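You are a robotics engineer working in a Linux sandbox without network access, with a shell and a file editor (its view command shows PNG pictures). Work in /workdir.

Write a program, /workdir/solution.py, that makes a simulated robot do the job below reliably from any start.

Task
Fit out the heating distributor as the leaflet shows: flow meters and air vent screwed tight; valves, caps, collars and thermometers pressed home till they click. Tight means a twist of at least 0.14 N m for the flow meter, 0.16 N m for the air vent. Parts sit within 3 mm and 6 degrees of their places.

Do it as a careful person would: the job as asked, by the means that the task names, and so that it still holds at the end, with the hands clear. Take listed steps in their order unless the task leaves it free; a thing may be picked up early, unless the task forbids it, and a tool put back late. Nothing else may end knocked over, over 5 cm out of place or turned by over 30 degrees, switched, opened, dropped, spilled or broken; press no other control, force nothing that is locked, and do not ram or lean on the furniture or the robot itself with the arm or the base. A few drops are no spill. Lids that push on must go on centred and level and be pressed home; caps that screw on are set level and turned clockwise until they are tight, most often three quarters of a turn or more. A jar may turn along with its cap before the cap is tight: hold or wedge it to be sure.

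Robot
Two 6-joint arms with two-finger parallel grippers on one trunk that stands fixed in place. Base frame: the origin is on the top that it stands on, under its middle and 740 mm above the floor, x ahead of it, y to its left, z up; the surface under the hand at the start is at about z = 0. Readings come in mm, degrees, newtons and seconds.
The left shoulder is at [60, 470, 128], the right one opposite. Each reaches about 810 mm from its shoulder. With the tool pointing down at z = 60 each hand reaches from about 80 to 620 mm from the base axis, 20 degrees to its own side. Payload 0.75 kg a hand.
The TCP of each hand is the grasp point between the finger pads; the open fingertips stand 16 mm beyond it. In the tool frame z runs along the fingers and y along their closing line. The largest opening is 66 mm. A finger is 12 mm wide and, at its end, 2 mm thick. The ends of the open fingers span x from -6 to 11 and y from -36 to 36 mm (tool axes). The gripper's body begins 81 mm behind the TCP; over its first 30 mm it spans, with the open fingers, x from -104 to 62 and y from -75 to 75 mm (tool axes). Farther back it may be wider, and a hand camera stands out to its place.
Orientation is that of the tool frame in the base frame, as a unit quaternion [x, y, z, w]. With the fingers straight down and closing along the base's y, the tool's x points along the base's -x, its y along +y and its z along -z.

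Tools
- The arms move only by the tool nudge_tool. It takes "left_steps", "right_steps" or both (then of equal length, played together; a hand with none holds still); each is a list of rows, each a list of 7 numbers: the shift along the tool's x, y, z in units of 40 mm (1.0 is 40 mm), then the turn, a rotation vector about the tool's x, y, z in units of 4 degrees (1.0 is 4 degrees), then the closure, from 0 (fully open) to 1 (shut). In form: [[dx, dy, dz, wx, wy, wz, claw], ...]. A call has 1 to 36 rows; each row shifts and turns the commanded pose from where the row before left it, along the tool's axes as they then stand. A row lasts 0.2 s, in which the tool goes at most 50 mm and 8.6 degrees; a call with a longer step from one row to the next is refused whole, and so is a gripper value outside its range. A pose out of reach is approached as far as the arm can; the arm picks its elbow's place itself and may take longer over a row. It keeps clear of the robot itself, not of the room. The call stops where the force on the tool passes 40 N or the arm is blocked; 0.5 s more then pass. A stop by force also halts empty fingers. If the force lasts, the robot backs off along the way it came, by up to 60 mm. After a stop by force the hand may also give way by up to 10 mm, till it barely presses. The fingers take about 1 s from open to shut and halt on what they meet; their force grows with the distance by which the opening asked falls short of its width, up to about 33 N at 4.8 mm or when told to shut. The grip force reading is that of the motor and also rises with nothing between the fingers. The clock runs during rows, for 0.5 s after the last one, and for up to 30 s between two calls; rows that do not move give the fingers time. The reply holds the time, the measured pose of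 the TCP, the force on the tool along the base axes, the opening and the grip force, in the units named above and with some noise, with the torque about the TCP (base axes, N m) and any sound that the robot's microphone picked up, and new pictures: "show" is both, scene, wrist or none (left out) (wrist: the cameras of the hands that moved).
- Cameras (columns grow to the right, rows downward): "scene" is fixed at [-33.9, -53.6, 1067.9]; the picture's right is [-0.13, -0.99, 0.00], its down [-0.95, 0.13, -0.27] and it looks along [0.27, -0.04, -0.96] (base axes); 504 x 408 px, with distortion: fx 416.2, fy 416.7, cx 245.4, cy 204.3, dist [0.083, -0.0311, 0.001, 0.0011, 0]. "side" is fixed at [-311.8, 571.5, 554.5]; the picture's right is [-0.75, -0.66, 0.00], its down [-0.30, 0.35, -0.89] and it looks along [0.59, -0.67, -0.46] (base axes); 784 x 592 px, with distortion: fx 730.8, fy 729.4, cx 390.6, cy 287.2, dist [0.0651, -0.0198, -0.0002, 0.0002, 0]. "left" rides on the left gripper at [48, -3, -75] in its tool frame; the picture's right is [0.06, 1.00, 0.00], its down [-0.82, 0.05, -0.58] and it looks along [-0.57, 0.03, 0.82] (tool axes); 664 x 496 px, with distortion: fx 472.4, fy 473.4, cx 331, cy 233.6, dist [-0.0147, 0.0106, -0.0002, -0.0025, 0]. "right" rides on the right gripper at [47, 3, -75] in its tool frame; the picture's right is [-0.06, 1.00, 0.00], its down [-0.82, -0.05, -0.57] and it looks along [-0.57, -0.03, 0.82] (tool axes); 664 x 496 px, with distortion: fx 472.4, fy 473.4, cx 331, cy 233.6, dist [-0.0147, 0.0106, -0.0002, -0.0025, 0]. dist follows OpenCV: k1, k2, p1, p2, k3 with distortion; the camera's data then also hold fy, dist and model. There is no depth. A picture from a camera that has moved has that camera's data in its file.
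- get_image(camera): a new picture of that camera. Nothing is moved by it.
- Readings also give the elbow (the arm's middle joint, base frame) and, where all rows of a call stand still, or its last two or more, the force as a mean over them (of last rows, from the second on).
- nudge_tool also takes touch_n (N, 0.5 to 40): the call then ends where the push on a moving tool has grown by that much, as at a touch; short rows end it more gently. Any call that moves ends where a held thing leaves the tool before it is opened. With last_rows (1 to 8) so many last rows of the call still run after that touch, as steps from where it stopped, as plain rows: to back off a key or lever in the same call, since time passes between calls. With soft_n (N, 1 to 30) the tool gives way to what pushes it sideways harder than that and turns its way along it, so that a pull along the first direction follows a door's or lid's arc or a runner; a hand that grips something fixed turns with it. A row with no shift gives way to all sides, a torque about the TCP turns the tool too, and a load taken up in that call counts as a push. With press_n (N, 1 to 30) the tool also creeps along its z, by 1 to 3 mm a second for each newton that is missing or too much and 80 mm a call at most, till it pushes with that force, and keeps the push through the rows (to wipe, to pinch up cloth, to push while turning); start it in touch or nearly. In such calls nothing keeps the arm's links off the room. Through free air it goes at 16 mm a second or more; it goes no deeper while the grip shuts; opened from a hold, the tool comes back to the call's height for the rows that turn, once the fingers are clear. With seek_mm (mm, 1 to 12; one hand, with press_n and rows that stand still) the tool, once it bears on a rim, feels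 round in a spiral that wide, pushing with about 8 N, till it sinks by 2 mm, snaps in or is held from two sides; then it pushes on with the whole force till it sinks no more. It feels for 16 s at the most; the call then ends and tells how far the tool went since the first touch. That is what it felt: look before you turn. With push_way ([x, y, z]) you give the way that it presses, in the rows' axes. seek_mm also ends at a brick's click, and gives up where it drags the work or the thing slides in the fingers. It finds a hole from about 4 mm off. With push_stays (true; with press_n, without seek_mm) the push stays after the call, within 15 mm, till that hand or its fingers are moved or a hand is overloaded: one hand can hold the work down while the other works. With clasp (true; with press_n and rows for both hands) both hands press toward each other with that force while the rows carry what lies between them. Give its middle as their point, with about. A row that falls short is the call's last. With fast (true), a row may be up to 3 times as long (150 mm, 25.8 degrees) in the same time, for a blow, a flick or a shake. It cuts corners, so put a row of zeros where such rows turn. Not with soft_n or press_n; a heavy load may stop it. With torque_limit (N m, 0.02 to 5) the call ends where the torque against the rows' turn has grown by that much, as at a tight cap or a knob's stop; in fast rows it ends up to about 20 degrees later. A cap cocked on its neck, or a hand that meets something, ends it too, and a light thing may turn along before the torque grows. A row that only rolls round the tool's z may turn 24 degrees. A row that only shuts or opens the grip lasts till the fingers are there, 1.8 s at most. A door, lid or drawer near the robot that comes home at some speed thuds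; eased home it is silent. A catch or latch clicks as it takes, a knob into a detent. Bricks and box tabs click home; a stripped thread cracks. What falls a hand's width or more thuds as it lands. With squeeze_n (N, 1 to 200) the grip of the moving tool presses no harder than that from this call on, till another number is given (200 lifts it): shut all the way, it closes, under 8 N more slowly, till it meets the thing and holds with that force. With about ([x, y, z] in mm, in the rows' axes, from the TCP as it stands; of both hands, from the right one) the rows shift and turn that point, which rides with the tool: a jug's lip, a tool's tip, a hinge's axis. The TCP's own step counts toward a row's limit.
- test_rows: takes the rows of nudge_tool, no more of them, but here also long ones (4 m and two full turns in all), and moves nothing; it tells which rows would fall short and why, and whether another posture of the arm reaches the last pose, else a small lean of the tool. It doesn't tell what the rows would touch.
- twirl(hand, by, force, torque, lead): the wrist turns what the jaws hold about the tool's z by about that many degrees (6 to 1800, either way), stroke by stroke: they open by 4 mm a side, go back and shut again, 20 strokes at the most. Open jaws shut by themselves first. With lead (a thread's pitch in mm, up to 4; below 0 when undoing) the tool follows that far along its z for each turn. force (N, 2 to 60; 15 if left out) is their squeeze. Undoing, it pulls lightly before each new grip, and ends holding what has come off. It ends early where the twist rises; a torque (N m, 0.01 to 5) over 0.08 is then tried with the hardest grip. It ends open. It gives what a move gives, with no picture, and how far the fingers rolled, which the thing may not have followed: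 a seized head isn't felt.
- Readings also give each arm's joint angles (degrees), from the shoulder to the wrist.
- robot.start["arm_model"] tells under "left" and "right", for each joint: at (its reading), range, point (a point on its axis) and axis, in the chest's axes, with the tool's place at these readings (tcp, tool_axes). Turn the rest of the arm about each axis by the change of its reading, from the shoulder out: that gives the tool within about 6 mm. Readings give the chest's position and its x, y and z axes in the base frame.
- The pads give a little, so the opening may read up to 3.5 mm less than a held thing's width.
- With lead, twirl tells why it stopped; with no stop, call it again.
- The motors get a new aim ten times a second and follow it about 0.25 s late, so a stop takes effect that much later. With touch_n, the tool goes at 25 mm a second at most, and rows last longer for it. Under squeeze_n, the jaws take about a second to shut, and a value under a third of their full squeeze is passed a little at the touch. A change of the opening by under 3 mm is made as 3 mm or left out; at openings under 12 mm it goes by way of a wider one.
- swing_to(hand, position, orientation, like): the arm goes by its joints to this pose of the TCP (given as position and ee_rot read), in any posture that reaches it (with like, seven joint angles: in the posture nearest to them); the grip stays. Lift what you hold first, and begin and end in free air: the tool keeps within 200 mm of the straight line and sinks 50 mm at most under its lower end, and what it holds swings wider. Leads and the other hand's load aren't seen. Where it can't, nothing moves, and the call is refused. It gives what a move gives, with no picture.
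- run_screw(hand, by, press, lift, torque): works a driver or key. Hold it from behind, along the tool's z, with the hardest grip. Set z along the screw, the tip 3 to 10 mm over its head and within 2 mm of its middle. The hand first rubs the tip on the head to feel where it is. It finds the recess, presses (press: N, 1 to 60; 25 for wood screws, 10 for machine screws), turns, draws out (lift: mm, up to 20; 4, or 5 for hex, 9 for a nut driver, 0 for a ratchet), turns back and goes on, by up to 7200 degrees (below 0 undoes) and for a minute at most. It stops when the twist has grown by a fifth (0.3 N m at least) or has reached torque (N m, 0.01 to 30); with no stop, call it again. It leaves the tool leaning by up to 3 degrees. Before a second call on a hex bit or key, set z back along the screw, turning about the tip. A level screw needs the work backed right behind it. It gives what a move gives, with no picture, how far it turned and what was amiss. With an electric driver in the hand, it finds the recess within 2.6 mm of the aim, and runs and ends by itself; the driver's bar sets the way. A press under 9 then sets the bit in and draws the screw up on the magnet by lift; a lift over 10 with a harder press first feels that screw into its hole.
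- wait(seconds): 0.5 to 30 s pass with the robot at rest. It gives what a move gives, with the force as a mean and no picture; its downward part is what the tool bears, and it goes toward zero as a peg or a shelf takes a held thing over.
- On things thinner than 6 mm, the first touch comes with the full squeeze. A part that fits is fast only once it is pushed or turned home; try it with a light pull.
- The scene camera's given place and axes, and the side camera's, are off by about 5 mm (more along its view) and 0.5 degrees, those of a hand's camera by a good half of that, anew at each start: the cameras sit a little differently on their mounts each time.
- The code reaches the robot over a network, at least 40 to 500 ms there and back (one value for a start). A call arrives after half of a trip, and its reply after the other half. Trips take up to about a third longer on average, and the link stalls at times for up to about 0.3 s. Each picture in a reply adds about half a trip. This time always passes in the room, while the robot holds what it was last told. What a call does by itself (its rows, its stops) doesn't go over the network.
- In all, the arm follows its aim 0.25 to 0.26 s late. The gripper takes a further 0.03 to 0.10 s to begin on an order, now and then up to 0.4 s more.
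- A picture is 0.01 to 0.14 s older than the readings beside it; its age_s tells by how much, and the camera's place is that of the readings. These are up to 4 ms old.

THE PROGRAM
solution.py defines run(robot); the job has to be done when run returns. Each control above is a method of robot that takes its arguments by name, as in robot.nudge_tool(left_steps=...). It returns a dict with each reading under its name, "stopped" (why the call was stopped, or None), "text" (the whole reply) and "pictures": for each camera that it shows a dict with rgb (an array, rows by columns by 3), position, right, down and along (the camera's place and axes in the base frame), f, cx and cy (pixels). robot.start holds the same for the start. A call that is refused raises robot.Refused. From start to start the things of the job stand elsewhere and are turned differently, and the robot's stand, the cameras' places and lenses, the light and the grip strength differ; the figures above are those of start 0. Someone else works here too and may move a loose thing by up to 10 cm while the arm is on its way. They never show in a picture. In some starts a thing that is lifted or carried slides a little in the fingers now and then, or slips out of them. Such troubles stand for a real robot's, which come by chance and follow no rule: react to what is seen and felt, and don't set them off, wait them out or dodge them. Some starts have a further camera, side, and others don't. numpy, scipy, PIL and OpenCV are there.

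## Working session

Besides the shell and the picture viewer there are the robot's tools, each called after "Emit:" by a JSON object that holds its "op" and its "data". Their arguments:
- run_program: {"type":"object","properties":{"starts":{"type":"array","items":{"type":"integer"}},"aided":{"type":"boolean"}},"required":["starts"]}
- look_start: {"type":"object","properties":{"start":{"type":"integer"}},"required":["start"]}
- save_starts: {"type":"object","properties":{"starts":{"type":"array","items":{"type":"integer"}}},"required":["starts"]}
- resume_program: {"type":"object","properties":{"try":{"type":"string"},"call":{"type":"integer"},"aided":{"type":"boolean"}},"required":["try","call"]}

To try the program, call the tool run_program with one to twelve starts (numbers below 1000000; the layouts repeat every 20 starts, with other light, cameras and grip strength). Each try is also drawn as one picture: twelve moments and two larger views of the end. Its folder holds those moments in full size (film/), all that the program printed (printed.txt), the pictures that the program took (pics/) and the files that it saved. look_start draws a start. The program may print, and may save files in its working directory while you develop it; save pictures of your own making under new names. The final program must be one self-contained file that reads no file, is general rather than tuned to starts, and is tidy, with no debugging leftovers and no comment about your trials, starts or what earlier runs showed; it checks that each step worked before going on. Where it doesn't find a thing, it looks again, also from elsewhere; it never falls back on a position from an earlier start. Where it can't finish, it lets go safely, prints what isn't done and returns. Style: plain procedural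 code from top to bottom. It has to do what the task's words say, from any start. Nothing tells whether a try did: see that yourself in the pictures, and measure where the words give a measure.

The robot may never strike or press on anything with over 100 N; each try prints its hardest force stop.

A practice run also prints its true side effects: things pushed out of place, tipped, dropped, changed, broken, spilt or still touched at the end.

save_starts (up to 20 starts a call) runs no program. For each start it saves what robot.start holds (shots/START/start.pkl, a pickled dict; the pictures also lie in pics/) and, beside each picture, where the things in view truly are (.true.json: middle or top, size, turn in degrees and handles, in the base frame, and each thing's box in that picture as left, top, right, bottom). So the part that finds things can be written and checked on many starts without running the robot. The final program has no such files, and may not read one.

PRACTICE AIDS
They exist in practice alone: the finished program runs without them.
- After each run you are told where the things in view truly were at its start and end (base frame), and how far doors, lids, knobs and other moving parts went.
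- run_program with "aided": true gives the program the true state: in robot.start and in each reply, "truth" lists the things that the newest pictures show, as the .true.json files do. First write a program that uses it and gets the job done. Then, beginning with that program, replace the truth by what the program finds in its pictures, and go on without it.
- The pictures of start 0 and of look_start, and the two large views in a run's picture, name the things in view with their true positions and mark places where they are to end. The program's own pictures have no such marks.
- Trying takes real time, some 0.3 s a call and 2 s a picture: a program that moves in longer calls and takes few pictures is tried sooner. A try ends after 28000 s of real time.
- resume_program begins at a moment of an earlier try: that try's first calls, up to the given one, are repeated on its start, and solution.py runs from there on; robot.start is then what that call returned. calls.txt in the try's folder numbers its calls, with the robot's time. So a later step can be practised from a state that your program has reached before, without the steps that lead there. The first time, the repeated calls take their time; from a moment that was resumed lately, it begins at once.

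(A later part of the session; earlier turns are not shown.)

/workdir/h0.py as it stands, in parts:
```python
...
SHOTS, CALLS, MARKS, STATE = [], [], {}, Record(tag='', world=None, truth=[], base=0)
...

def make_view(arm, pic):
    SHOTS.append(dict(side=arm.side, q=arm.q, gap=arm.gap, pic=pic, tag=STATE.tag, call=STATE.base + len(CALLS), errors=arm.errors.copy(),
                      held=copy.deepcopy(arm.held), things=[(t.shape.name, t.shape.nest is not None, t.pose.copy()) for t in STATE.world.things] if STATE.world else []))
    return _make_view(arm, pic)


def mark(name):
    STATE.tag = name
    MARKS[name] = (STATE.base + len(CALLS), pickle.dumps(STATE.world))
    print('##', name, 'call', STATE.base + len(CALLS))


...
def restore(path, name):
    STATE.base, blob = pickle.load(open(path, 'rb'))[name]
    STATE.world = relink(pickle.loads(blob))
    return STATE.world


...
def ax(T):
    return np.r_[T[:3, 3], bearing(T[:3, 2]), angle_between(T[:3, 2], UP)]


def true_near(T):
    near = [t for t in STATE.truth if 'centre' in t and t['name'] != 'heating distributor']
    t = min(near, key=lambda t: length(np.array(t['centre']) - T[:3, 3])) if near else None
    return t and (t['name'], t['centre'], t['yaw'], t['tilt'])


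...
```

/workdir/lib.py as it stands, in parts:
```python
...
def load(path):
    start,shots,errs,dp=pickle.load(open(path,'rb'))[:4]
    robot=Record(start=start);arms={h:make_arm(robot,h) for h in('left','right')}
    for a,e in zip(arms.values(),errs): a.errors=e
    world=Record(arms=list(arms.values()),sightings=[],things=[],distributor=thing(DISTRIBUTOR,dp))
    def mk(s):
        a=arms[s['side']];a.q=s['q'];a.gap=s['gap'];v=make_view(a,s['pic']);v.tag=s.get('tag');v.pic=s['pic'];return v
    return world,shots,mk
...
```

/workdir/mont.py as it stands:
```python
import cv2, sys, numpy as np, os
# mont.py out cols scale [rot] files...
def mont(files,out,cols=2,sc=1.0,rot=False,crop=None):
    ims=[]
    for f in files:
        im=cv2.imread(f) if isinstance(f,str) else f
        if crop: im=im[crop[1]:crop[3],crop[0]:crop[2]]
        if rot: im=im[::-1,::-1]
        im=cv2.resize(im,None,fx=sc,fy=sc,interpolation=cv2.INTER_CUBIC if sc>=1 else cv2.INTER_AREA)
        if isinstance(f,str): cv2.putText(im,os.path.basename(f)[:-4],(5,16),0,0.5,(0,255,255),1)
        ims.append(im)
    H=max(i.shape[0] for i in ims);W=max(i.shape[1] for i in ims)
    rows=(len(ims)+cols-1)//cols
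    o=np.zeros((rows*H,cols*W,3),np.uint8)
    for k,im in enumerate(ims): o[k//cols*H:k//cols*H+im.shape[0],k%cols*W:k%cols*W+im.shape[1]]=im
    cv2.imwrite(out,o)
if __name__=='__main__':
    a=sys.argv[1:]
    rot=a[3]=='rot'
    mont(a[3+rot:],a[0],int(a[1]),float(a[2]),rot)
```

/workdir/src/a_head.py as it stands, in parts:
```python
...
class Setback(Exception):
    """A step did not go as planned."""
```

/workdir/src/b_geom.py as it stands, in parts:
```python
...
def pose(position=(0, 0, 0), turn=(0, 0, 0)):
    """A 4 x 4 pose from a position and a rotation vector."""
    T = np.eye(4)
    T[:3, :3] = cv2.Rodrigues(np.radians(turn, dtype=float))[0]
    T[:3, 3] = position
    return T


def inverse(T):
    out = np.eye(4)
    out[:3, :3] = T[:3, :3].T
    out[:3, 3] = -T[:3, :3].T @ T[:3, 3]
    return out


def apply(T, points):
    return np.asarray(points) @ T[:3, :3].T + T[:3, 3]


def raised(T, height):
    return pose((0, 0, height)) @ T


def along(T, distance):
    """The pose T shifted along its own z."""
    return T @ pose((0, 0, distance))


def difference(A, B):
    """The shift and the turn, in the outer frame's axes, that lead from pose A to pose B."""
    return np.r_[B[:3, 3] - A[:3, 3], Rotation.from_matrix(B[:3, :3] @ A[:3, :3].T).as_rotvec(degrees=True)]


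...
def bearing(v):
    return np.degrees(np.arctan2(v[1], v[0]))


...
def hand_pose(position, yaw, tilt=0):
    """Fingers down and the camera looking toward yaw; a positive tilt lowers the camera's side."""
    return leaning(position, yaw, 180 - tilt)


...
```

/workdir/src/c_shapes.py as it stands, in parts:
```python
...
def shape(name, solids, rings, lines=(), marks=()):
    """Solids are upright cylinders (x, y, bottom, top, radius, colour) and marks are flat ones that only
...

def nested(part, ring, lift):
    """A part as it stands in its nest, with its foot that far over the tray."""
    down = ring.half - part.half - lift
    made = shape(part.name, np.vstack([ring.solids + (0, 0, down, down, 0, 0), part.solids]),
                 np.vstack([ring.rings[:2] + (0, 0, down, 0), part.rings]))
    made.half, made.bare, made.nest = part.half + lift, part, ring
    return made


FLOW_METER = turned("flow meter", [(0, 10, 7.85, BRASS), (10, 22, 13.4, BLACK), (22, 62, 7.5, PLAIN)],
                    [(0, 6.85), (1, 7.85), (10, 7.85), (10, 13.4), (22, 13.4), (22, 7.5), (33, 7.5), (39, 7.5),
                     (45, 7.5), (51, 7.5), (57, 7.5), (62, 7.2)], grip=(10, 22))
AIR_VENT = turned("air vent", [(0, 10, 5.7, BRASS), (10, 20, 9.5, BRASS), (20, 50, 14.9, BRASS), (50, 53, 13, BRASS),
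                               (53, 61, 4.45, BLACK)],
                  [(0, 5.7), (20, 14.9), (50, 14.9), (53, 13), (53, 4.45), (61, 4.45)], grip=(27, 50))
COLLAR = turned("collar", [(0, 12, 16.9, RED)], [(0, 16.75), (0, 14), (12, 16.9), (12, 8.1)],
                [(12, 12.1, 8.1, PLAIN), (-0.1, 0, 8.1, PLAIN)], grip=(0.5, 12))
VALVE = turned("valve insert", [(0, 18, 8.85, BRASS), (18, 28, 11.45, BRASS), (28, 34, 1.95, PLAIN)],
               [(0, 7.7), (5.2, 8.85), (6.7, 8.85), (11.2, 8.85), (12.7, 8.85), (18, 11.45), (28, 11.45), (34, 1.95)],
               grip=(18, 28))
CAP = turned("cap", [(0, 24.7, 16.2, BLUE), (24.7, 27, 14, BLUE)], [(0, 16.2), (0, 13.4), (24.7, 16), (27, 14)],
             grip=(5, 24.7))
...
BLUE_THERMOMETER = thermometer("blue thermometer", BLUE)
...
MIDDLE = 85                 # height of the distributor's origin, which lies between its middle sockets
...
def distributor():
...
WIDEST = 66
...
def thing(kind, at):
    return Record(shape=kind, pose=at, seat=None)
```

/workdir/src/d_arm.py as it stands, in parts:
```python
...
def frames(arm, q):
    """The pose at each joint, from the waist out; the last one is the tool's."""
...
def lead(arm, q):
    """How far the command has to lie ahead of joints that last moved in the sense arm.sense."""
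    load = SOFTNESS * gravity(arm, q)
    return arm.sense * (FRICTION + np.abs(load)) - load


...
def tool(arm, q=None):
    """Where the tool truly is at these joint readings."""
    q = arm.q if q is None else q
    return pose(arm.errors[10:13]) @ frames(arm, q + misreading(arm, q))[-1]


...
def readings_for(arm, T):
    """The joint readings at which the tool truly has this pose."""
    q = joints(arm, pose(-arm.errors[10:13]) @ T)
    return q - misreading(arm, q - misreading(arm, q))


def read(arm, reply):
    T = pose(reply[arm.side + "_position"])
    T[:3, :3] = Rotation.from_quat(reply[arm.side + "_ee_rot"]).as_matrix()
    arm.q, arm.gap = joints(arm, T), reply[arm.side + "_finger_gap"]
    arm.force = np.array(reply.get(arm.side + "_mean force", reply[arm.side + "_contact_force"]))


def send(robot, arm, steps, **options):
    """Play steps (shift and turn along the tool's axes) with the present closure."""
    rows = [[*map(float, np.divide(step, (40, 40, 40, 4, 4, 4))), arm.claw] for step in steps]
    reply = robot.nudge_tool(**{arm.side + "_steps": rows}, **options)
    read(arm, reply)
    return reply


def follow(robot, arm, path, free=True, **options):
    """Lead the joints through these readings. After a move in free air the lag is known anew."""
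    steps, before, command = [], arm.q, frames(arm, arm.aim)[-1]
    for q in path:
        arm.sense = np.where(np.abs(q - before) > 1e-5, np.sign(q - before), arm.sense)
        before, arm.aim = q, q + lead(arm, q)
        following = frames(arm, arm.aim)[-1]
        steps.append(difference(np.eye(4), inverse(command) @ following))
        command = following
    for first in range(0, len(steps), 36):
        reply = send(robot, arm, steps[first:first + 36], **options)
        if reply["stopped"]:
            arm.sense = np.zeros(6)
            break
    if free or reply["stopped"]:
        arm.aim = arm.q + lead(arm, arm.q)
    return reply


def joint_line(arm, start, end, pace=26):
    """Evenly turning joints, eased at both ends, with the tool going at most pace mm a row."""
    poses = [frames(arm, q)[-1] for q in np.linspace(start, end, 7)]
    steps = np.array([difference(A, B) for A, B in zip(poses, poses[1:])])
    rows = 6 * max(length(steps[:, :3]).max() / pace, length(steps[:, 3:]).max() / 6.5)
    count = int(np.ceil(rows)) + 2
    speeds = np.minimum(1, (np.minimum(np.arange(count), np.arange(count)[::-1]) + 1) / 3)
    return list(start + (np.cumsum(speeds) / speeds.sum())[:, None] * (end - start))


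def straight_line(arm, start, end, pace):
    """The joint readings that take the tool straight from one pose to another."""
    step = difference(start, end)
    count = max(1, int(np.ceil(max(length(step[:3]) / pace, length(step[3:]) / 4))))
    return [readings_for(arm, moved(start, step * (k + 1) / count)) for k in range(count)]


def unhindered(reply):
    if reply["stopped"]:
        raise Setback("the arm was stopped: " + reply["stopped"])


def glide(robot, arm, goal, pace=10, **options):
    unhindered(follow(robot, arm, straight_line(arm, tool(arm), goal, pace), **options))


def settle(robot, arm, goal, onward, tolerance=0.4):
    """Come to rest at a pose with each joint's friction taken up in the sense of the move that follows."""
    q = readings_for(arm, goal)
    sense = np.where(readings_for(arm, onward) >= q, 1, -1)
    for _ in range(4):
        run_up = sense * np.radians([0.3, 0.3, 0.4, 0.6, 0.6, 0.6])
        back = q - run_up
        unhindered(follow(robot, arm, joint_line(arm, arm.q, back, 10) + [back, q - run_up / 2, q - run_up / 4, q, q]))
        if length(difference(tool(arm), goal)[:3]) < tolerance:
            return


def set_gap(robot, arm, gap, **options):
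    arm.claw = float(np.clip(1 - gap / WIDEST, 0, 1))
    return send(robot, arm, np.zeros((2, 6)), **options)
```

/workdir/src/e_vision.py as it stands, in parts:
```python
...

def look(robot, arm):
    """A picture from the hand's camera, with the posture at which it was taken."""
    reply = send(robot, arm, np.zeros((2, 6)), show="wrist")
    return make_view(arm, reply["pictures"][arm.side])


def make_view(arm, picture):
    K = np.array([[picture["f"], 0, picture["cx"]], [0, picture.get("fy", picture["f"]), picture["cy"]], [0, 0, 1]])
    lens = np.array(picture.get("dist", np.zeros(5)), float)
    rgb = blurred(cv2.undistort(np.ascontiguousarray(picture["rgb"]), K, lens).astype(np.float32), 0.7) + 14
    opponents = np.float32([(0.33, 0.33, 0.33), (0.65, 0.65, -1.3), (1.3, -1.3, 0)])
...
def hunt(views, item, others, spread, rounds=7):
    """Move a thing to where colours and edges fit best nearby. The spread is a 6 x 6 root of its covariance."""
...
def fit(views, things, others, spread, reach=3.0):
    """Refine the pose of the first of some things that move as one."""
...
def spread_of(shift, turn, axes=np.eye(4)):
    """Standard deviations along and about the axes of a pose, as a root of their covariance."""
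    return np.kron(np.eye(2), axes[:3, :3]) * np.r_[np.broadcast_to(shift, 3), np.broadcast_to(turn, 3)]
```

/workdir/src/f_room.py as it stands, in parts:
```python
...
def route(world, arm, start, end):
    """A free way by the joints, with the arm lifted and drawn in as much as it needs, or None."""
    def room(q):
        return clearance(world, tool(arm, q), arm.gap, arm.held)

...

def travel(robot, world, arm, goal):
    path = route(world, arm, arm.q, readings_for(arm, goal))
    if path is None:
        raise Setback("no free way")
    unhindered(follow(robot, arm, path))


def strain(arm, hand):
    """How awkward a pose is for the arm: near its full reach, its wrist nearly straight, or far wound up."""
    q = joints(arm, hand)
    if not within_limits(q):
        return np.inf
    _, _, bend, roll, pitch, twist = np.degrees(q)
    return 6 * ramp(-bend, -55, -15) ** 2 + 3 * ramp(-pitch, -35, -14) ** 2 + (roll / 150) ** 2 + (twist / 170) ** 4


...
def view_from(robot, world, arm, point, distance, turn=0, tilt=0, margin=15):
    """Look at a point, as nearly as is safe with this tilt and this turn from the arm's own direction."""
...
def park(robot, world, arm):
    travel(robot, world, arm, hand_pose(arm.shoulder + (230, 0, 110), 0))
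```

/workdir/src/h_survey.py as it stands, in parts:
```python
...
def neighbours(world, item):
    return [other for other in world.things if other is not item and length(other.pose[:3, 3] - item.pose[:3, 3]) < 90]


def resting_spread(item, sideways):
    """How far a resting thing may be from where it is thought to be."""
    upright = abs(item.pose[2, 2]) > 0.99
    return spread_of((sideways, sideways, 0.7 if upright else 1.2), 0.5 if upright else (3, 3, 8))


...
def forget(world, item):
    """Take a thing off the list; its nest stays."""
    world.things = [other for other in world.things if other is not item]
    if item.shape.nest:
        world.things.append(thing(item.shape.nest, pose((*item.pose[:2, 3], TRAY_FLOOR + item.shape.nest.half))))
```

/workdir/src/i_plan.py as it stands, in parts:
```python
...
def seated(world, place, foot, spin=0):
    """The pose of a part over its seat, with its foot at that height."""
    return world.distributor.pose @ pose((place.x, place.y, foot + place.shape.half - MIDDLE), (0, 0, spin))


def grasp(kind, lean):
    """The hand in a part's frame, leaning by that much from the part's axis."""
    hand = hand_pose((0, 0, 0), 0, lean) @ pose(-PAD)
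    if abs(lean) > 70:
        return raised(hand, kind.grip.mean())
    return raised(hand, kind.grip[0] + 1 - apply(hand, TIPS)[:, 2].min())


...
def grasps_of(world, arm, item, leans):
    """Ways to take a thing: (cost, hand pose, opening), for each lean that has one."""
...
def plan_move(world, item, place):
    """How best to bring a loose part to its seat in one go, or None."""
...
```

```bash
cd /workdir; cat runs/011_start0/printed.txt; python3 -c "
from lib import *
for o in pickle.load(open('runs/011_start0/out.pkl','rb')): print(o[1],o[2][:2],'q',o[3],'p',o[4],'F',o[5].round())
" | sed 's/  */ /g'
```

```text
stair [ 0.00 0.00] q [ -0.11 0.02 -0.17 0.10 0.09 -0.12] p [ 0.60 0.02 0.72] F [ -1.00 -0.00 -8.00]
stair [ 0.07 0.14] q [ -0.11 0.05 -0.31 0.10 0.19 -0.13] p [ 0.71 0.12 1.22] F [ 6.00 9.00 -0.00]
stair [ 0.14 0.28] q [ -0.09 -0.06 -0.18 0.09 -0.08 -0.10] p [ 0.82 0.50 1.39] F [ 4.00 4.00 -4.00]
stair [ 0.21 0.42] q [ 0.05 -0.11 -0.15 0.09 -0.04 0.03] p [ -0.18 0.89 1.69] F [ 6.00 8.00 0.00]
stair [ 0.28 0.56] q [ -0.00 -0.14 -0.19 0.50 0.04 -0.04] p [ -1.17 1.34 2.09] F [ 4.00 4.00 0.00]
stair [ 0.35 0.70] q [ 0.09 -0.13 -0.06 0.38 -0.28 0.07] p [ -1.05 2.10 1.35] F [ 9.00 12.00 6.00]
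stair [ 0.42 0.84] q [ 0.10 -0.23 0.18 0.48 -0.48 0.09] p [ -1.55 2.11 0.86] F [ 8.00 11.00 6.00]
stair [ 0.49 0.98] q [ 0.22 -0.15 0.47 0.59 -0.65 0.06] p [ -2.84 2.51 -1.29] F [ 4.00 5.00 1.00]
stair [ 0.56 1.12] q [ 0.32 -0.16 0.47 0.59 -0.63 0.16] p [ -3.54 2.90 -1.19] F [ 6.00 7.00 3.00]
stair [ 0.49 0.98] q [ 0.33 -0.20 0.53 0.59 -0.65 0.18] p [ -3.74 2.80 -1.19] F [ 4.00 6.00 2.00]
stair [ 0.42 0.84] q [ 0.33 -0.17 0.51 0.60 -0.41 0.16] p [ -4.16 2.22 -1.36] F [ -3.00 -3.00 -5.00]
stair [ 0.35 0.70] q [ 0.25 -0.25 0.34 0.61 -0.16 0.23] p [ -3.87 1.63 0.14] F [ -1.00 -0.00 -2.00]
stair [ 0.28 0.56] q [ 0.10 -0.22 0.24 0.71 -0.15 0.17] p [ -2.97 1.45 0.46] F [ -0.00 1.00 -2.00]
stair [ 0.21 0.42] q [ 0.10 -0.24 0.22 0.30 -0.14 0.09] p [ -1.79 0.62 0.75] F [ 1.00 2.00 -4.00]
stair [ 0.14 0.28] q [ 0.11 -0.25 0.07 0.24 -0.08 0.09] p [ -1.49 0.81 1.63] F [ -1.00 -2.00 -7.00]
stair [ 0.07 0.14] q [ 0.01 -0.26 -0.21 0.30 0.30 0.07] p [ -1.20 0.23 3.15] F [ -3.00 -4.00 -8.00]
stair [ 0.00 0.00] q [ -0.02 -0.33 -0.26 0.09 0.28 0.05] p [ -0.31 -0.18 3.99] F [ 3.00 5.00 -1.00]
stair [ -0.07 -0.14] q [ -0.22 -0.32 -0.36 0.19 0.30 -0.06] p [ 0.89 -0.66 4.40] F [ 0.00 1.00 -7.00]
stair [ -0.14 -0.28] q [ -0.20 -0.53 -0.24 0.03 0.08 -0.39] p [ 1.29 -0.78 5.43] F [ 2.00 6.00 -4.00]
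stair [ -0.21 -0.42] q [ -0.26 -0.47 -0.48 -0.11 0.46 -0.46] p [ 1.76 -1.68 6.22] F [ -1.00 -1.00 -7.00]
stair [ -0.28 -0.56] q [ -0.39 -0.50 -0.64 -0.11 0.65 -0.61] p [ 2.55 -2.36 7.32] F [ -1.00 -0.00 -8.00]
stair [ -0.35 -0.70] q [ -0.43 -1.00 -0.83 -0.35 0.42 -0.66] p [ 4.06 -2.29 12.27] F [ 6.00 10.00 0.00]
stair [ -0.42 -0.84] q [ -0.45 -1.07 -0.76 -0.45 0.47 -0.57] p [ 4.14 -2.99 12.44] F [ 1.00 3.00 -5.00]
stair [ -0.49 -0.98] q [ -0.53 -1.13 -1.07 -0.44 0.84 -0.69] p [ 4.53 -3.57 14.54] F [ -2.00 -1.00 -9.00]
stair [ -0.56 -1.12] q [ -0.67 -1.09 -1.48 -0.69 1.20 -0.85] p [ 6.21 -4.58 16.38] F [ 3.00 5.00 -3.00]
stair [ -0.49 -0.98] q [ -0.68 -1.23 -1.49 -0.80 1.15 -0.86] p [ 6.61 -4.79 17.54] F [ 5.00 8.00 -0.00]
stair [ -0.42 -0.84] q [ -0.56 -1.18 -1.60 -0.76 1.06 -0.83] p [ 6.13 -3.51 17.73] F [ 8.00 10.00 3.00]
stair [ -0.35 -0.70] q [ -0.54 -1.24 -1.40 -0.67 0.62 -0.80] p [ 6.26 -2.62 17.22] F [ 11.00 15.00 6.00]
stair [ -0.28 -0.56] q [ -0.51 -1.26 -1.09 -0.36 0.42 -0.76] p [ 4.96 -2.20 15.71] F [ 10.00 14.00 6.00]
stair [ -0.21 -0.42] q [ -0.50 -1.31 -0.99 -0.25 0.57 -0.76] p [ 4.05 -2.67 15.55] F [ 0.00 -3.00 -4.00]
stair [ -0.14 -0.28] q [ -0.39 -1.29 -1.02 -0.26 0.59 -0.64] p [ 3.36 -2.09 15.55] F [ 5.00 5.00 3.00]
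stair [ -0.07 -0.14] q [ -0.35 -1.30 -0.94 -0.17 0.21 -0.59] p [ 3.49 -0.90 15.25] F [ 8.00 9.00 7.00]
stair [ 0.00 0.00] q [ -0.25 -1.27 -0.81 -0.12 0.14 -0.64] p [ 2.59 -0.51 14.27] F [ 3.00 2.00 1.00]
stair [ 0.07 0.14] q [ -0.19 -1.27 -0.82 0.14 0.15 -0.59] p [ 1.51 0.31 14.33] F [ 1.00 2.00 0.00]
stair [ 0.14 0.28] q [ -0.14 -1.33 -0.53 0.03 -0.02 -0.52] p [ 1.20 -0.10 13.31] F [ 5.00 8.00 6.00]
stair [ 0.21 0.42] q [ -0.03 -1.31 -0.28 0.02 -0.28 -0.38] p [ 0.51 0.48 11.81] F [ 5.00 8.00 6.00]
stair [ 0.28 0.56] q [ -0.01 -1.27 -0.28 0.18 0.00 0.13] p [ -0.61 0.11 11.48] F [ -3.00 -5.00 -1.00]
quick [ 0.00 0.00] q [ -0.34 -1.37 -0.81 -0.01 0.19 -0.73] p [ 2.68 -0.89 15.09] F [ 6.00 9.00 6.00]
quick [ 0.00 0.00] q [ -0.36 -1.36 -0.82 -0.01 0.19 -0.76] p [ 2.88 -0.98 15.09] F [ 7.00 8.00 6.00]
quick [ 0.00 0.00] q [ -0.32 -1.42 -1.12 -0.18 0.52 -0.33] p [ 2.97 -1.29 17.14] F [ 6.00 8.00 6.00]
quick [ 0.00 0.00] q [ -0.36 -1.37 -1.03 -0.17 0.36 -0.77] p [ 3.38 -1.20 16.24] F [ 6.00 8.00 7.00]
quick [ 0.00 0.00] q [ -0.29 -1.42 -1.30 -0.14 0.55 -0.20] p [ 2.99 -0.60 18.04] F [ 5.00 5.00 5.00]
slow [ 0.00 0.00] q [ -0.25 -1.49 -1.08 -0.18 0.55 -0.42] p [ 2.37 -1.20 17.44] F [ 4.00 6.00 5.00]
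slow [ 0.00 0.00] q [ -0.30 -1.49 -1.18 -0.17 0.64 -0.58] p [ 2.67 -1.39 17.94] F [ 2.00 2.00 4.00]
slow [ 0.00 0.00] q [ -0.40 -1.45 -1.11 -0.01 0.56 -0.83] p [ 2.87 -1.47 17.29] F [ 4.00 6.00 5.00]
slow [ 0.00 0.00] q [ -0.35 -1.53 -0.86 0.18 0.30 -0.51] p [ 1.98 -0.86 16.62] F [ 1.00 2.00 1.00]
slow [ 0.00 0.00] q [ -0.45 -1.56 -0.88 0.15 0.49 -0.72] p [ 2.36 -1.94 16.93] F [ 1.00 2.00 2.00]
wave [ 0.00 0.00] q [ -0.16 -1.35 -0.16 0.11 0.26 -0.39] p [ -0.25 -1.86 11.49] F [ -6.00 -9.00 -7.00]
wave [ 0.00 0.00] q [ -0.29 -1.16 -0.57 0.17 0.56 -0.54] p [ 0.75 -1.84 12.11] F [ 3.00 5.00 3.00]
wave [ 0.00 0.00] q [ -0.39 -1.03 -0.46 0.12 0.22 -0.61] p [ 2.07 -1.65 10.59] F [ 1.00 0.00 -2.00]
wave [ 0.00 0.00] q [ -0.31 -1.16 -0.64 0.10 0.28 -0.54] p [ 1.78 -1.07 12.56] F [ 6.00 7.00 4.00]
wave [ 0.00 0.00] q [ -0.34 -1.35 -0.35 0.20 0.13 -0.41] p [ 1.27 -1.55 12.48] F [ 5.00 7.00 4.00]
stair [ 0.00 0.00] q [ 0.02 0.09 -0.16 -0.00 0.07 0.01] p [ -0.09 0.20 -0.10] F [ -3.00 -6.00 0.00]
stair [ 0.07 0.14] q [ 0.04 0.62 -0.94 0.23 0.44 0.08] p [ -0.64 1.09 -1.33] F [-10.00 -19.00 -6.00]
stair [ 0.14 0.28] q [ 0.18 0.50 -0.15 0.17 -0.30 0.25] p [ -1.16 2.59 -4.06] F [ 5.00 8.00 6.00]
stair [ 0.21 0.42] q [ 0.18 1.44 -1.57 0.30 0.77 0.24] p [ -1.79 2.38 -6.16] F [-10.00 -18.00 -6.00]
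stair [ 0.28 0.56] q [ 0.31 1.67 -1.52 0.28 0.67 0.37] p [ -2.57 3.28 -8.55] F [ -1.00 -2.00 2.00]
stair [ 0.35 0.70] q [ 0.31 1.45 -0.95 0.55 0.27 0.37] p [ -3.29 3.88 -9.30] F [ -1.00 -4.00 1.00]
stair [ 0.42 0.84] q [ 0.44 1.64 1.38 0.48 -1.19 0.61] p [ -4.05 4.82 -22.82] F [ 10.00 18.00 5.00]
stair [ 0.49 0.98] q [ 0.56 1.72 -0.37 0.54 0.01 0.66] p [ -5.48 4.99 -14.75] F [-10.00 -21.00 -6.00]
stair [ 0.56 1.12] q [ 0.52 1.69 -0.11 0.88 -0.16 1.08] p [ -6.08 5.39 -15.77] F [ -2.00 -5.00 2.00]
stair [ 0.49 0.98] q [ 0.56 2.45 -1.84 0.86 0.81 1.07] p [ -6.20 5.87 -14.56] F [-10.00 -18.00 -5.00]
stair [ 0.42 0.84] q [ 0.56 2.73 -2.66 0.86 1.36 1.09] p [ -6.27 5.66 -13.16] F [ -1.00 -1.00 1.00]
stair [ 0.35 0.70] q [ 0.58 3.23 -4.26 0.76 2.36 0.98] p [ -6.30 5.33 -10.18] F [ -8.00 -15.00 -3.00]
stair [ 0.28 0.56] q [ 0.47 3.67 -1.43 0.59 0.36 0.96] p [ -4.11 6.00 -28.51] F [ 12.00 21.00 1.00]
stair [ 0.21 0.42] q [ 0.49 3.40 -4.26 0.47 2.38 0.80] p [ -4.71 4.44 -11.82] F [ -0.00 0.00 -0.00]
stair [ 0.14 0.28] q [ 0.31 3.25 -3.75 0.48 2.00 0.64] p [ -3.05 3.86 -12.92] F [ 4.00 10.00 3.00]
stair [ 0.07 0.14] q [ 0.30 3.39 -3.88 0.41 1.91 0.76] p [ -2.45 4.25 -13.65] F [ -2.00 -4.00 -3.00]
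stair [ 0.00 0.00] q [ 0.25 3.13 -2.73 0.27 1.40 0.56] p [ -1.90 3.38 -16.75] F [ 7.00 14.00 1.00]
stair [ -0.07 -0.14] q [ 0.09 3.24 -2.58 0.07 1.26 0.24] p [ 0.17 2.49 -18.58] F [ 11.00 18.00 1.00]
stair [ -0.14 -0.28] q [ 0.09 2.77 -2.86 0.08 1.43 0.22] p [ -0.03 2.28 -12.63] F [ 2.00 4.00 -2.00]
stair [ -0.21 -0.42] q [ -0.01 2.79 -3.65 0.06 2.21 0.17] p [ 0.29 0.67 -8.83] F [ -4.00 -6.00 -6.00]
stair [ -0.28 -0.56] q [ -0.06 2.31 -1.97 -0.34 1.02 0.23] p [ 2.21 0.49 -12.53] F [ 10.00 20.00 3.00]
stair [ -0.35 -0.70] q [ -0.03 2.22 -1.85 -0.44 1.05 0.22] p [ 2.10 0.10 -12.25] F [ 4.00 7.00 -4.00]
stair [ -0.42 -0.84] q [ -0.21 2.33 -3.96 -0.36 2.40 -0.05] p [ 2.96 -1.33 -2.88] F [ 3.00 6.00 1.00]
stair [ -0.49 -0.98] q [ -0.32 2.01 -4.11 -0.47 2.50 -0.22] p [ 4.05 -2.33 0.87] F [ -4.00 -6.00 -5.00]
stair [ -0.56 -1.12] q [ -0.36 1.66 -2.40 -0.67 1.43 -0.23] p [ 5.17 -2.40 -4.16] F [ -1.00 -2.00 -6.00]
stair [ -0.49 -0.98] q [ -0.35 1.62 -2.51 -0.74 1.49 -0.25] p [ 5.27 -2.50 -3.19] F [ -1.00 -2.00 -4.00]
stair [ -0.42 -0.84] q [ -0.28 1.03 -0.75 -0.75 0.48 -0.26] p [ 4.70 -2.29 -6.19] F [ -2.00 -5.00 -7.00]
stair [ -0.35 -0.70] q [ -0.28 1.37 -2.92 -0.39 1.63 -0.35] p [ 3.70 -1.52 1.24] F [ 7.00 12.00 4.00]
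stair [ -0.28 -0.56] q [ -0.27 0.96 -1.73 -0.38 0.86 -0.18] p [ 3.75 -1.21 -0.66] F [ -2.00 -6.00 -3.00]
stair [ -0.21 -0.42] q [ -0.21 1.19 -2.77 -0.37 1.51 -0.17] p [ 3.09 -1.12 2.23] F [ -4.00 -9.00 -2.00]
stair [ -0.14 -0.28] q [ -0.09 1.70 -3.80 -0.35 1.87 -0.07] p [ 2.46 0.26 2.33] F [ 3.00 4.00 4.00]
stair [ -0.07 -0.14] q [ -0.07 1.79 -2.36 -0.10 1.05 -0.00] p [ 1.82 1.08 -5.56] F [ 6.00 11.00 5.00]
stair [ 0.00 0.00] q [ -0.03 1.26 -1.42 -0.03 0.74 0.19] p [ 0.78 0.59 -5.14] F [ -7.00 -15.00 -5.00]
stair [ 0.07 0.14] q [ 0.05 1.59 -2.26 0.06 1.19 0.16] p [ -0.08 1.27 -4.12] F [ -0.00 -1.00 2.00]
stair [ 0.14 0.28] q [ 0.14 1.49 -0.48 0.30 0.21 0.41] p [ -1.53 2.10 -12.01] F [ -6.00 -12.00 -5.00]
stair [ 0.21 0.42] q [ 0.24 2.08 -1.71 0.29 0.86 0.46] p [ -2.06 2.88 -11.61] F [ 2.00 3.00 2.00]
stair [ 0.28 0.56] q [ 0.34 1.53 1.52 0.29 -1.09 0.71] p [ -2.98 3.43 -22.46] F [ -3.00 -8.00 -5.00]
quick [ 0.00 0.00] q [ 0.02 1.59 -0.65 -0.03 0.21 0.08] p [ 0.66 1.30 -12.19] F [ -3.00 -7.00 -5.00]
quick [ 0.00 0.00] q [ -0.02 1.95 -1.71 0.15 0.78 0.05] p [ 0.61 1.59 -10.36] F [ 6.00 10.00 4.00]
quick [ 0.00 0.00] q [ -0.00 1.69 -1.55 0.08 0.78 0.16] p [ 0.40 1.19 -8.68] F [ 4.00 7.00 3.00]
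quick [ 0.00 0.00] q [ 0.05 1.80 -1.70 -0.15 0.71 0.14] p [ 0.90 1.58 -8.95] F [ 7.00 13.00 4.00]
quick [ 0.00 0.00] q [ 0.02 2.06 -1.89 -0.05 0.99 0.24] p [ 0.61 1.19 -10.49] F [ 7.00 10.00 2.00]
slow [ 0.00 0.00] q [ 0.10 1.60 -1.44 -0.16 0.65 0.30] p [ 0.29 1.49 -8.35] F [ -7.00 -14.00 -7.00]
slow [ 0.00 0.00] q [ 0.03 1.79 -3.30 0.07 1.87 0.20] p [ -0.14 0.86 -0.93] F [ -5.00 -9.00 -1.00]
slow [ 0.00 0.00] q [ 0.06 1.29 -1.15 -0.02 0.45 0.20] p [ 0.28 1.49 -6.74] F [ 6.00 11.00 5.00]
slow [ 0.00 0.00] q [ -0.09 2.48 -2.73 0.04 1.33 0.12] p [ 1.64 1.28 -10.47] F [ 4.00 6.00 1.00]
slow [ 0.00 0.00] q [ -0.04 2.35 -3.78 0.11 2.04 0.39] p [ 0.69 1.06 -3.99] F [ -7.00 -12.00 -4.00]
wave [ 0.00 0.00] q [ -0.07 3.16 -3.78 0.27 1.82 -0.17] p [ 1.11 2.27 -11.90] F [ 6.00 7.00 1.00]
wave [ 0.00 0.00] q [ 0.18 3.43 -7.26 -0.02 3.93 0.07] p [ -0.85 1.81 2.56] F [ 0.00 -1.00 4.00]
wave [ 0.00 0.00] q [ 0.03 4.13 -4.86 0.18 2.41 0.03] p [ 0.67 2.86 -15.97] F [ 8.00 13.00 1.00]
wave [ 0.00 0.00] q [ 0.12 3.26 -5.01 0.14 2.60 0.08] p [ -0.43 2.54 -6.85] F [ 1.00 4.00 1.00]
wave [ 0.00 0.00] q [ 0.13 3.64 -5.32 0.08 2.87 0.17] p [ -0.41 2.34 -8.93] F [ -5.00 -8.00 -4.00]
```

```bash
cd /workdir && python3 - <<'EOF'
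import re
s=open('src/d_arm.py').read()
a=s.index('def send(');b=s.index('def joint_line')
s=s[:a]+'''def send(robot, arm, steps, **options):
    """Play steps (shift and turn along the tool's axes) with the present closure."""
    rows = [[*map(float, np.divide(step, (40, 40, 40, 4, 4, 4))), arm.claw] for step in steps]
    reply = robot.nudge_tool(**{arm.side + "_steps": rows}, **options)
    read(arm, reply)
    if reply["stopped"]:
        arm.aim, arm.sense = arm.q, np.zeros(6)
    return reply


def steer(robot, arm, aims, show="none", **options):
    """Command these joint angles, row by row."""
    poses = [frames(arm, aim)[-1] for aim in [arm.aim, *aims]]
    steps = [difference(np.eye(4), inverse(A) @ B) for A, B in zip(poses, poses[1:])]
    arm.aim = aims[-1]
    for first in range(0, len(steps), 36):
        reply = send(robot, arm, steps[first:first + 36], show=show if first + 36 >= len(steps) else "none", **options)
        if reply["stopped"]:
            break
    return reply


def follow(robot, arm, path, free=True, **options):
    """Lead the joints through these readings. After a move in free air the lag is known anew."""
    aims, before = [], arm.q
    for q in path:
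        moving = np.abs(q - before) > np.radians(0.06)
        arm.sense, before = np.where(moving, np.sign(q - before), arm.sense), np.where(moving, q, before)
        aims.append(q + lead(arm, q))
    reply = steer(robot, arm, aims, **options)
    if free and not reply["stopped"]:
        arm.aim = arm.q + lead(arm, arm.q)
    return reply


def relax(robot, arm):
    """Take the strain out of the joints where they stand."""
    arm.sense = np.zeros(6)
    steer(robot, arm, list(np.linspace(arm.aim, arm.q + lead(arm, arm.q), 3)[1:]))


'''+s[b:]
a=s.index('def unhindered')
s=s[:a]+'''def unhindered(reply):
    if reply["stopped"]:
        raise Setback("the arm was stopped: " + reply["stopped"])
    return reply


def glide(robot, arm, goal, pace=8, **options):
    return unhindered(follow(robot, arm, straight_line(arm, tool(arm), goal, pace), **options))


def run_up(arm, goal, onward):
    """Readings that end just short of a pose, with each joint's friction taken up for the move that follows."""
    q = readings_for(arm, goal)
    sense = np.where(readings_for(arm, onward) >= q, 1, -1)
    return [q - sense * share * np.radians([0.5, 0.4, 0.5, 0.8, 0.8, 0.8]) for share in (1, 0.7, 0.4, 0.4, 0.4)]


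def open_to(arm, gap):
    """Set the opening that the fingers take in the next move."""
    arm.claw = float(np.clip(1 - gap / WIDEST, 0, 1))


def set_gap(robot, arm, gap, **options):
    open_to(arm, gap)
    return send(robot, arm, np.zeros((1, 6)), **options)
'''
open('src/d_arm.py','w').write(s)

s=open('src/f_room.py').read()
a=s.index('def travel(');b=s.index('def strain')
s=s[:a]+'''def travel(robot, world, arm, ending, **options):
    """Go by a free way to the first of some joint readings, and on through the others."""
    path = route(world, arm, arm.q, ending[0])
    if path is None:
        raise Setback("no free way")
    return unhindered(follow(robot, arm, path + ending[1:], **options))


def arrive(robot, world, arm, goal, onward):
    """Travel to a pose, ready to go on toward another, and take a picture there."""
    return view_in(arm, travel(robot, world, arm, run_up(arm, goal, onward), show="wrist"))


'''+s[b:]
s=s.replace('''                unhindered(follow(robot, arm, path))
                return look(robot, arm)''','''                return view_in(arm, unhindered(follow(robot, arm, path + path[-1:] * 2, show="wrist")))''')
s=s.replace("travel(robot, world, arm, hand_pose(arm.shoulder + (230, 0, 110), 0))","travel(robot, world, arm, [readings_for(arm, hand_pose(arm.shoulder + (230, 0, 110), 0))])")
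open('src/f_room.py','w').write(s)

s=open('src/e_vision.py').read()
a=s.index('def look(');b=s.index('def make_view')
s=s[:a]+'''def look(robot, arm):
    return view_in(arm, send(robot, arm, np.zeros((1, 6)), show="wrist"))


def view_in(arm, reply):
    """The picture of the hand's camera in a reply, with the posture at which it was taken."""
    return make_view(arm, reply["pictures"][arm.side])


'''+s[b:]
open('src/e_vision.py','w').write(s)

s=open('src/c_shapes.py').read()
s=s.replace('''def nested(part''','''def joined(body, part, offset):
    """A shape with a part added to it."""
    shift = np.array([*offset, offset[2], 0, 0])
    marks = np.vstack([body.painted[len(body.solids):], part.painted[len(part.solids):] + shift])
    return shape(body.name, np.vstack([body.solids, part.solids + shift]),
                 np.vstack([body.rings, part.rings + (*offset, 0)]), body.lines, marks)


def nested(part''')
open('src/c_shapes.py','w').write(s)
EOF
cat > src/j_hands.py <<'EOF'


# ---------------------------------------------------------------- handling

HOVER = 25          # how far over its seat's mouth a part is held for the last look


def refit(views, item, others, spread):
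    hunt(views, item, others, spread, 5)
    found = fit(views, [item], others, spread)
    item.pose = found.pose
    return found


def sight_held(view, shift, turn):
    """Measure how the part lies in the fingers. The answer is the part as it stands in the room."""
    arm = view.arm
    hand = tool(arm, view.q)
    item = thing(arm.held.shape, hand @ arm.held.pose)
    found = refit([view], item, [], spread_of((shift, 0.4, shift), (1, turn, 1), hand))
    arm.held.pose, item.quality = inverse(hand) @ item.pose, found.quality
    return item


def track_distributor(world, view, others):
    """Follow the distributor, which may have slid on the bench."""
    model = thing(world.distributor.shape, world.distributor.pose)
    found = refit([view], model, others, spread_of((2.5, 2.5, 0.2), (0.03, 0.03, 0.8)))
    world.distributor.pose = pose((*found.pose[:2, 3], MIDDLE), (0, 0, bearing(found.pose[:3, 0])))
    return found


def take(robot, world, item, plan):
    arm, kind = plan.arm, item.shape.bare
    open_to(arm, WIDEST)
    view = arrive(robot, world, arm, along(plan.hand, -50), plan.hand)
    found = refit([view], item, neighbours(world, item), resting_spread(item, 1.5))
    _, hand, gap = grasps_of(world, arm, item, [plan.lean])[plan.lean]
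    open_to(arm, gap)
    glide(robot, arm, along(hand, -20))
    glide(robot, arm, hand, 5)
    set_gap(robot, arm, 0, squeeze_n=200)
    arm.held = thing(kind, inverse(grasp(kind, plan.lean)))
    forget(world, item)
    glide(robot, arm, raised(tool(arm), 30))
    return found


def foot_of(world, arm, place):
    """Where the held part's foot is: sideways from its seat's axis, and its height."""
    part = inverse(world.distributor.pose) @ tool(arm) @ arm.held.pose
    return apply(part, (0, 0, -place.shape.half)) - (place.x, place.y, -MIDDLE)


def bring(robot, world, arm, place, spin):
    def hand(foot):
        return seated(world, place, foot, spin) @ inverse(arm.held.pose)

    view = arrive(robot, world, arm, hand(place.mouth + HOVER), hand(place.mouth))
    part = sight_held(view, 1.5, 3)
    track_distributor(world, view, [part])
    follow(robot, arm, straight_line(arm, hand(place.mouth + HOVER - 4), hand(place.mouth + 3), 4))
    return hand


def push_down(robot, arm, force, rows, **options):
    return send(robot, arm, np.zeros((rows, 6)), press_n=force, push_way=list(-tool(arm)[2, :3]), **options)
EOF
cat > h1.py <<'EOF'


def extra(r):
    return ' | '.join(l for l in r['text'].split('\n') if not l.startswith(('left_', 'right_', 'chest', 'time_s', 'left joints', 'right joints')))


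def traced(name, report):
    plain = globals()[name]
    def call(*args, **kw):
        out = plain(*args, **kw)
        print(' ', name, report(out, *args, **kw))
        return out
    globals()[name] = call


traced('sight_held', lambda it, v, *a: f'{ax(v.arm.held.pose)} q {it.quality:.2f} world {ax(it.pose)} {true_near(it.pose)}')
traced('track_distributor', lambda f, w, *a: f'{difference(pose(), w.distributor.pose)[[0, 1, 5]]} q {f.quality:.2f} n {f.count} ' + str([(t['centre'], t['yaw']) for t in STATE.truth if t['name'] == 'heating distributor']))
traced('take', lambda f, r, w, it, plan: f'{ax(it.pose)} q {f.quality:.2f} gap {plan.arm.gap} lean {plan.lean} {plan.arm.side}')
traced('bring', lambda h, r, w, arm, place, spin: f'foot {foot_of(w, arm, place)} q {np.degrees(arm.q).round()} F {arm.force}')
EOF
cat > x5.py <<'EOF'


def experiment(robot):
    world = restore('/workdir/runs/010_start0/marks.pkl', 'released')
    arm = world.arms[1]
    read(arm, robot.start)
    arm.sense = np.zeros(6); arm.aim = arm.q + lead(arm, arm.q); open_to(arm, 66)
    glide(robot, arm, raised(tool(arm), 60))
    place = world.steps[0][2]
    world.distributor.shape = joined(world.distributor.shape, FLOW_METER, (place.x, place.y, 74 + 31 - MIDDLE))
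    track_distributor(world, view_from(robot, world, arm, seated(world, place, 60)[:3, 3], 170, -50, 0), [])
    for place, kind in ((world.steps[2][2], COLLAR), (world.steps[3][2], VALVE), (world.steps[4][2], CAP), (world.steps[5][1], BLUE_THERMOMETER), (world.steps[1][0], AIR_VENT)):
        mark(kind.name)
        plan, item = min(((plan_move(world, t, place), t) for t in world.things if t.shape.bare is kind and t.pose[2, 2] > .9), key=lambda o: o[0].cost if o[0] else 1e9)
        if plan.arm is not arm:
            park(robot, world, arm)
        arm = plan.arm
        take(robot, world, item, plan)
        hand = bring(robot, world, arm, place, plan.spin)
        mark(kind.name + ' in')
        def state(name, r):
            print('  ', name, r['time_s'], foot_of(world, arm, place), 'F', arm.force, arm.gap, true_near(tool(arm) @ arm.held.pose)[1:], extra(r))
        state('enter', follow(robot, arm, straight_line(arm, hand(place.mouth + 2), hand(place.mouth - 4), 1.5), free=False))
        for force in (3, 6, 10, 15, 20, 25, 30) if kind is not AIR_VENT else (3, 6):
            r = push_down(robot, arm, force, 8)
            state(force, r)
            if 'click' in r['text']:
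                break
        sight_held(look(robot, arm), 1, 1.5)
        state('relax', send(robot, arm, np.zeros((1, 6))))
        set_gap(robot, arm, kind.width + 10)
        arm.held = None
        mark(kind.name + ' released')
        glide(robot, arm, raised(tool(arm), 60))
        world.distributor.shape = joined(world.distributor.shape, kind, (place.x, place.y, place.home + kind.half - MIDDLE))
        open_to(arm, 66)
        view_from(robot, world, arm, seated(world, place, place.home)[:3, 3], 130, 0, 20)
        print('  true', true_near(seated(world, place, place.home)))
EOF
./build.sh k0.py h0.py h1.py x5.py; sed -n 60,64p runs/010_start0/calls.txt
```

```text
60 127.3 s nudge_tool
61 128.9 s nudge_tool
62 130.8 s nudge_tool
63 134.7 s nudge_tool
64 136.1 s nudge_tool
```

Emit:
{"op": "resume_program", "data": {"try": "010_start0", "call": 62, "aided": true}}

```text
start 0: the program ran to its end; ended at 187 s after 21 calls; force stops 1, the hardest at 47 N; side effects: mf collar2 is still touched; picture: runs/012_start0/film.png
truly, at the start (base frame, mm): heating distributor middle [290.0, -45.0, 47.0], turned -90.0 degrees; valve insert middle [338.0, 341.0, 21.0], turned -90.0 degrees; valve cap middle [268.0, 341.0, 18.0], turned -90.0 degrees; flow meter middle [329.0, -246.0, 19.0], turned -121.0 degrees; locking collar middle [247.0, -262.0, 10.0], turned 167.0 degrees; valve insert middle [324.0, 228.0, 16.0], turned 68.0 degrees; valve cap middle [296.0, 277.0, 18.0], turned 148.0 degrees; flow meter middle [311.0, -340.0, 16.0], turned -42.0 degrees; locking collar middle [260.0, -365.0, 10.0], turned -90.0 degrees; valve insert middle [240.0, 289.0, 16.0], turned 19.0 degrees; valve cap middle [240.0, 176.0, 18.0], turned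 161.0 degrees; flow meter middle [330.0, -443.0, 37.0], turned -90.0 degrees; locking collar middle [260.0, -443.0, 10.0], turned -90.0 degrees; air vent middle [400.0, -443.0, 37.0], turned -90.0 degrees; red thermometer middle [400.0, -287.0, 23.0], turned -90.0 degrees; blue thermometer middle [407.0, 263.0, 23.0], turned -90.0 degrees
truly, at the end (base frame, mm): heating distributor middle [291.0, -46.0, 47.0], turned -90.0 degrees; valve insert middle [338.0, 341.0, 21.0], turned -90.0 degrees; valve cap middle [268.0, 341.0, 18.0], turned -90.0 degrees; flow meter middle [329.0, -246.0, 19.0], turned -110.0 degrees; locking collar middle [247.0, -262.0, 10.0], turned 167.0 degrees; valve insert middle [324.0, 228.0, 16.0], turned 68.0 degrees; valve cap middle [296.0, 277.0, 18.0], turned 148.0 degrees; flow meter middle [311.0, -340.0, 16.0], turned -42.0 degrees; locking collar middle [260.0, -365.0, 10.0], turned -90.0 degrees; valve insert middle [240.0, 289.0, 16.0], turned 19.0 degrees; valve cap middle [240.0, 176.0, 18.0], turned 161.0 degrees; flow meter middle [332.0, -107.0, 105.0], turned -146.0 degrees; locking collar middle [332.0, -107.0, 96.0], turned -40.0 degrees; air vent middle [400.0, -443.0, 37.0], turned -90.0 degrees; red thermometer middle [400.0, -287.0, 23.0], turned -90.0 degrees; blue thermometer middle [407.0, 263.0, 23.0], turned -90.0 degrees
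  track_distributor [286.64 -49.99 0.15] q 0.55 n 384 [([291.0, -46.0, 47.0], -90.0)]
## collar call 32
  take [253.39 -441.67 10.40 -139.65 0.78] q 0.69 gap 33.1 lean 0 right
  sight_held [3.27 0.01 11.75 -144.10 179.61] q 0.64 world [328.56 -106.08 168.43 100.01 0.51] ('locking collar', [334.0, -108.0, 169.0], -51.0, 1)
  track_distributor [286.42 -50.10 0.62] q 0.56 n 270 [([291.0, -46.0, 47.0], -90.0)]
  bring foot [-0.50 0.78 139.41] q [55.00 31.00 66.00 -4.00 81.00 1.00] F [2.90 2.80 5.40]
## collar in call 39
   enter 163.4 [0.25 -0.49 132.07] F [1.80 3.70 5.70] 33.1 ([332.0, -108.0, 138.0], -48.0, 1) 
   3 166.0 [0.47 -0.49 115.78] F [1.57 2.69 6.44] 33.1 ([332.0, -108.0, 122.0], -48.0, 1) 
   6 168.5 [0.18 -0.04 94.96] F [-0.06 2.50 6.98] 33.1 ([332.0, -107.0, 101.0], -48.0, 1) 
   10 171.0 [0.05 0.07 91.05] F [0.06 4.33 15.36] 33.1 ([332.0, -107.0, 97.0], -48.0, 2) 
   15 173.4 [0.05 0.26 90.99] F [0.75 5.70 19.63] 33.1 ([332.0, -107.0, 97.0], -48.0, 1) 
   20 176.0 [-0.22 -0.15 89.77] F [-2.80 1.03 24.26] 33.1 ([332.0, -107.0, 96.0], -48.0, 0) heard: snap
   25 178.5 [1.10 1.81 86.05] F [-4.63 -0.55 26.89] 32.5 ([332.0, -107.0, 96.0], -44.0, 0) 
   30 181.0 [4.15 5.57 71.85] F [-5.63 -0.81 28.74] 28.5 ([332.0, -107.0, 96.0], -40.0, 0) 
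  sight_held [4.85 -1.55 12.20 28.43 177.65] q 0.15 world [331.23 -102.41 77.24 -141.46 4.94] ('locking collar', [332.0, -107.0, 96.0], -40.0, 0)
   relax 183.5 [4.66 3.52 71.26] F [-3.60 1.98 30.52] 28.3 ([332.0, -107.0, 96.0], -40.0, 0) 
## collar released call 50
Traceback (most recent call last):
  File "solution.py", line 1237, in run
    experiment(robot)
    ~~~~~~~~~~^^^^^^^
  File "solution.py", line 1293, in experiment
    glide(robot, arm, raised(tool(arm), 60))
    ~~~~~^^^^^^^^^^^^^^^^^^^^^^^^^^^^^^^^^^^
  File "solution.py", line 390, in glide
    return unhindered(follow(robot, arm, straight_line(arm, tool(arm), goal, pace), **options))
  File "solution.py", line 385, in unhindered
    raise Setback("the arm was stopped: " + reply["stopped"])
<run_path>.Setback: the arm was stopped: stopped in row 2 (right hand): the force on the tool passed its limit at 47 N (the readings are from after the stop); the commanded pose is now the measured one
```

```bash
cd /workdir; cut -c1-260 runs/012_start0/printed.txt
```

```text
  track_distributor [286.64 -49.99 0.15] q 0.55 n 384 [([291.0, -46.0, 47.0], -90.0)]
## collar call 32
  take [253.39 -441.67 10.40 -139.65 0.78] q 0.69 gap 33.1 lean 0 right
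  sight_held [3.27 0.01 11.75 -144.10 179.61] q 0.64 world [328.56 -106.08 168.43 100.01 0.51] ('locking collar', [334.0, -108.0, 169.0], -51.0, 1)
  track_distributor [286.42 -50.10 0.62] q 0.56 n 270 [([291.0, -46.0, 47.0], -90.0)]
  bring foot [-0.50 0.78 139.41] q [55.00 31.00 66.00 -4.00 81.00 1.00] F [2.90 2.80 5.40]
## collar in call 39
   enter 163.4 [0.25 -0.49 132.07] F [1.80 3.70 5.70] 33.1 ([332.0, -108.0, 138.0], -48.0, 1) 
   3 166.0 [0.47 -0.49 115.78] F [1.57 2.69 6.44] 33.1 ([332.0, -108.0, 122.0], -48.0, 1) 
   6 168.5 [0.18 -0.04 94.96] F [-0.06 2.50 6.98] 33.1 ([332.0, -107.0, 101.0], -48.0, 1) 
   10 171.0 [0.05 0.07 91.05] F [0.06 4.33 15.36] 33.1 ([332.0, -107.0, 97.0], -48.0, 2) 
   15 173.4 [0.05 0.26 90.99] F [0.75 5.70 19.63] 33.1 ([332.0, -107.0, 97.0], -48.0, 1) 
   20 176.0 [-0.22 -0.15 89.77] F [-2.80 1.03 24.26] 33.1 ([332.0, -107.0, 96.0], -48.0, 0) heard: snap
   25 178.5 [1.10 1.81 86.05] F [-4.63 -0.55 26.89] 32.5 ([332.0, -107.0, 96.0], -44.0, 0) 
   30 181.0 [4.15 5.57 71.85] F [-5.63 -0.81 28.74] 28.5 ([332.0, -107.0, 96.0], -40.0, 0) 
  sight_held [4.85 -1.55 12.20 28.43 177.65] q 0.15 world [331.23 -102.41 77.24 -141.46 4.94] ('locking collar', [332.0, -107.0, 96.0], -40.0, 0)
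   relax 183.5 [4.66 3.52 71.26] F [-3.60 1.98 30.52] 28.3 ([332.0, -107.0, 96.0], -40.0, 0) 
## collar released call 50
Traceback (most recent call last):
  File "solution.py", line 1237, in run
    experiment(robot)
    ~~~~~~~~~~^^^^^^^
  File "solution.py", line 1293, in experiment
    glide(robot, arm, raised(tool(arm), 60))
    ~~~~~^^^^^^^^^^^^^^^^^^^^^^^^^^^^^^^^^^^
  File "solution.py", line 390, in glide
    return unhindered(follow(robot, arm, straight_line(arm, tool(arm), goal, pace), **options))
  File "solution.py", line 385, in unhindered
    raise Setback("the arm was stopped: " + reply["stopped"])
<run_path>.Setback: the arm was stopped: stopped in row 2 (right hand): the force on the tool passed its limit at 47 N (the readings are from after the stop); the commanded pose is now the measured one
```

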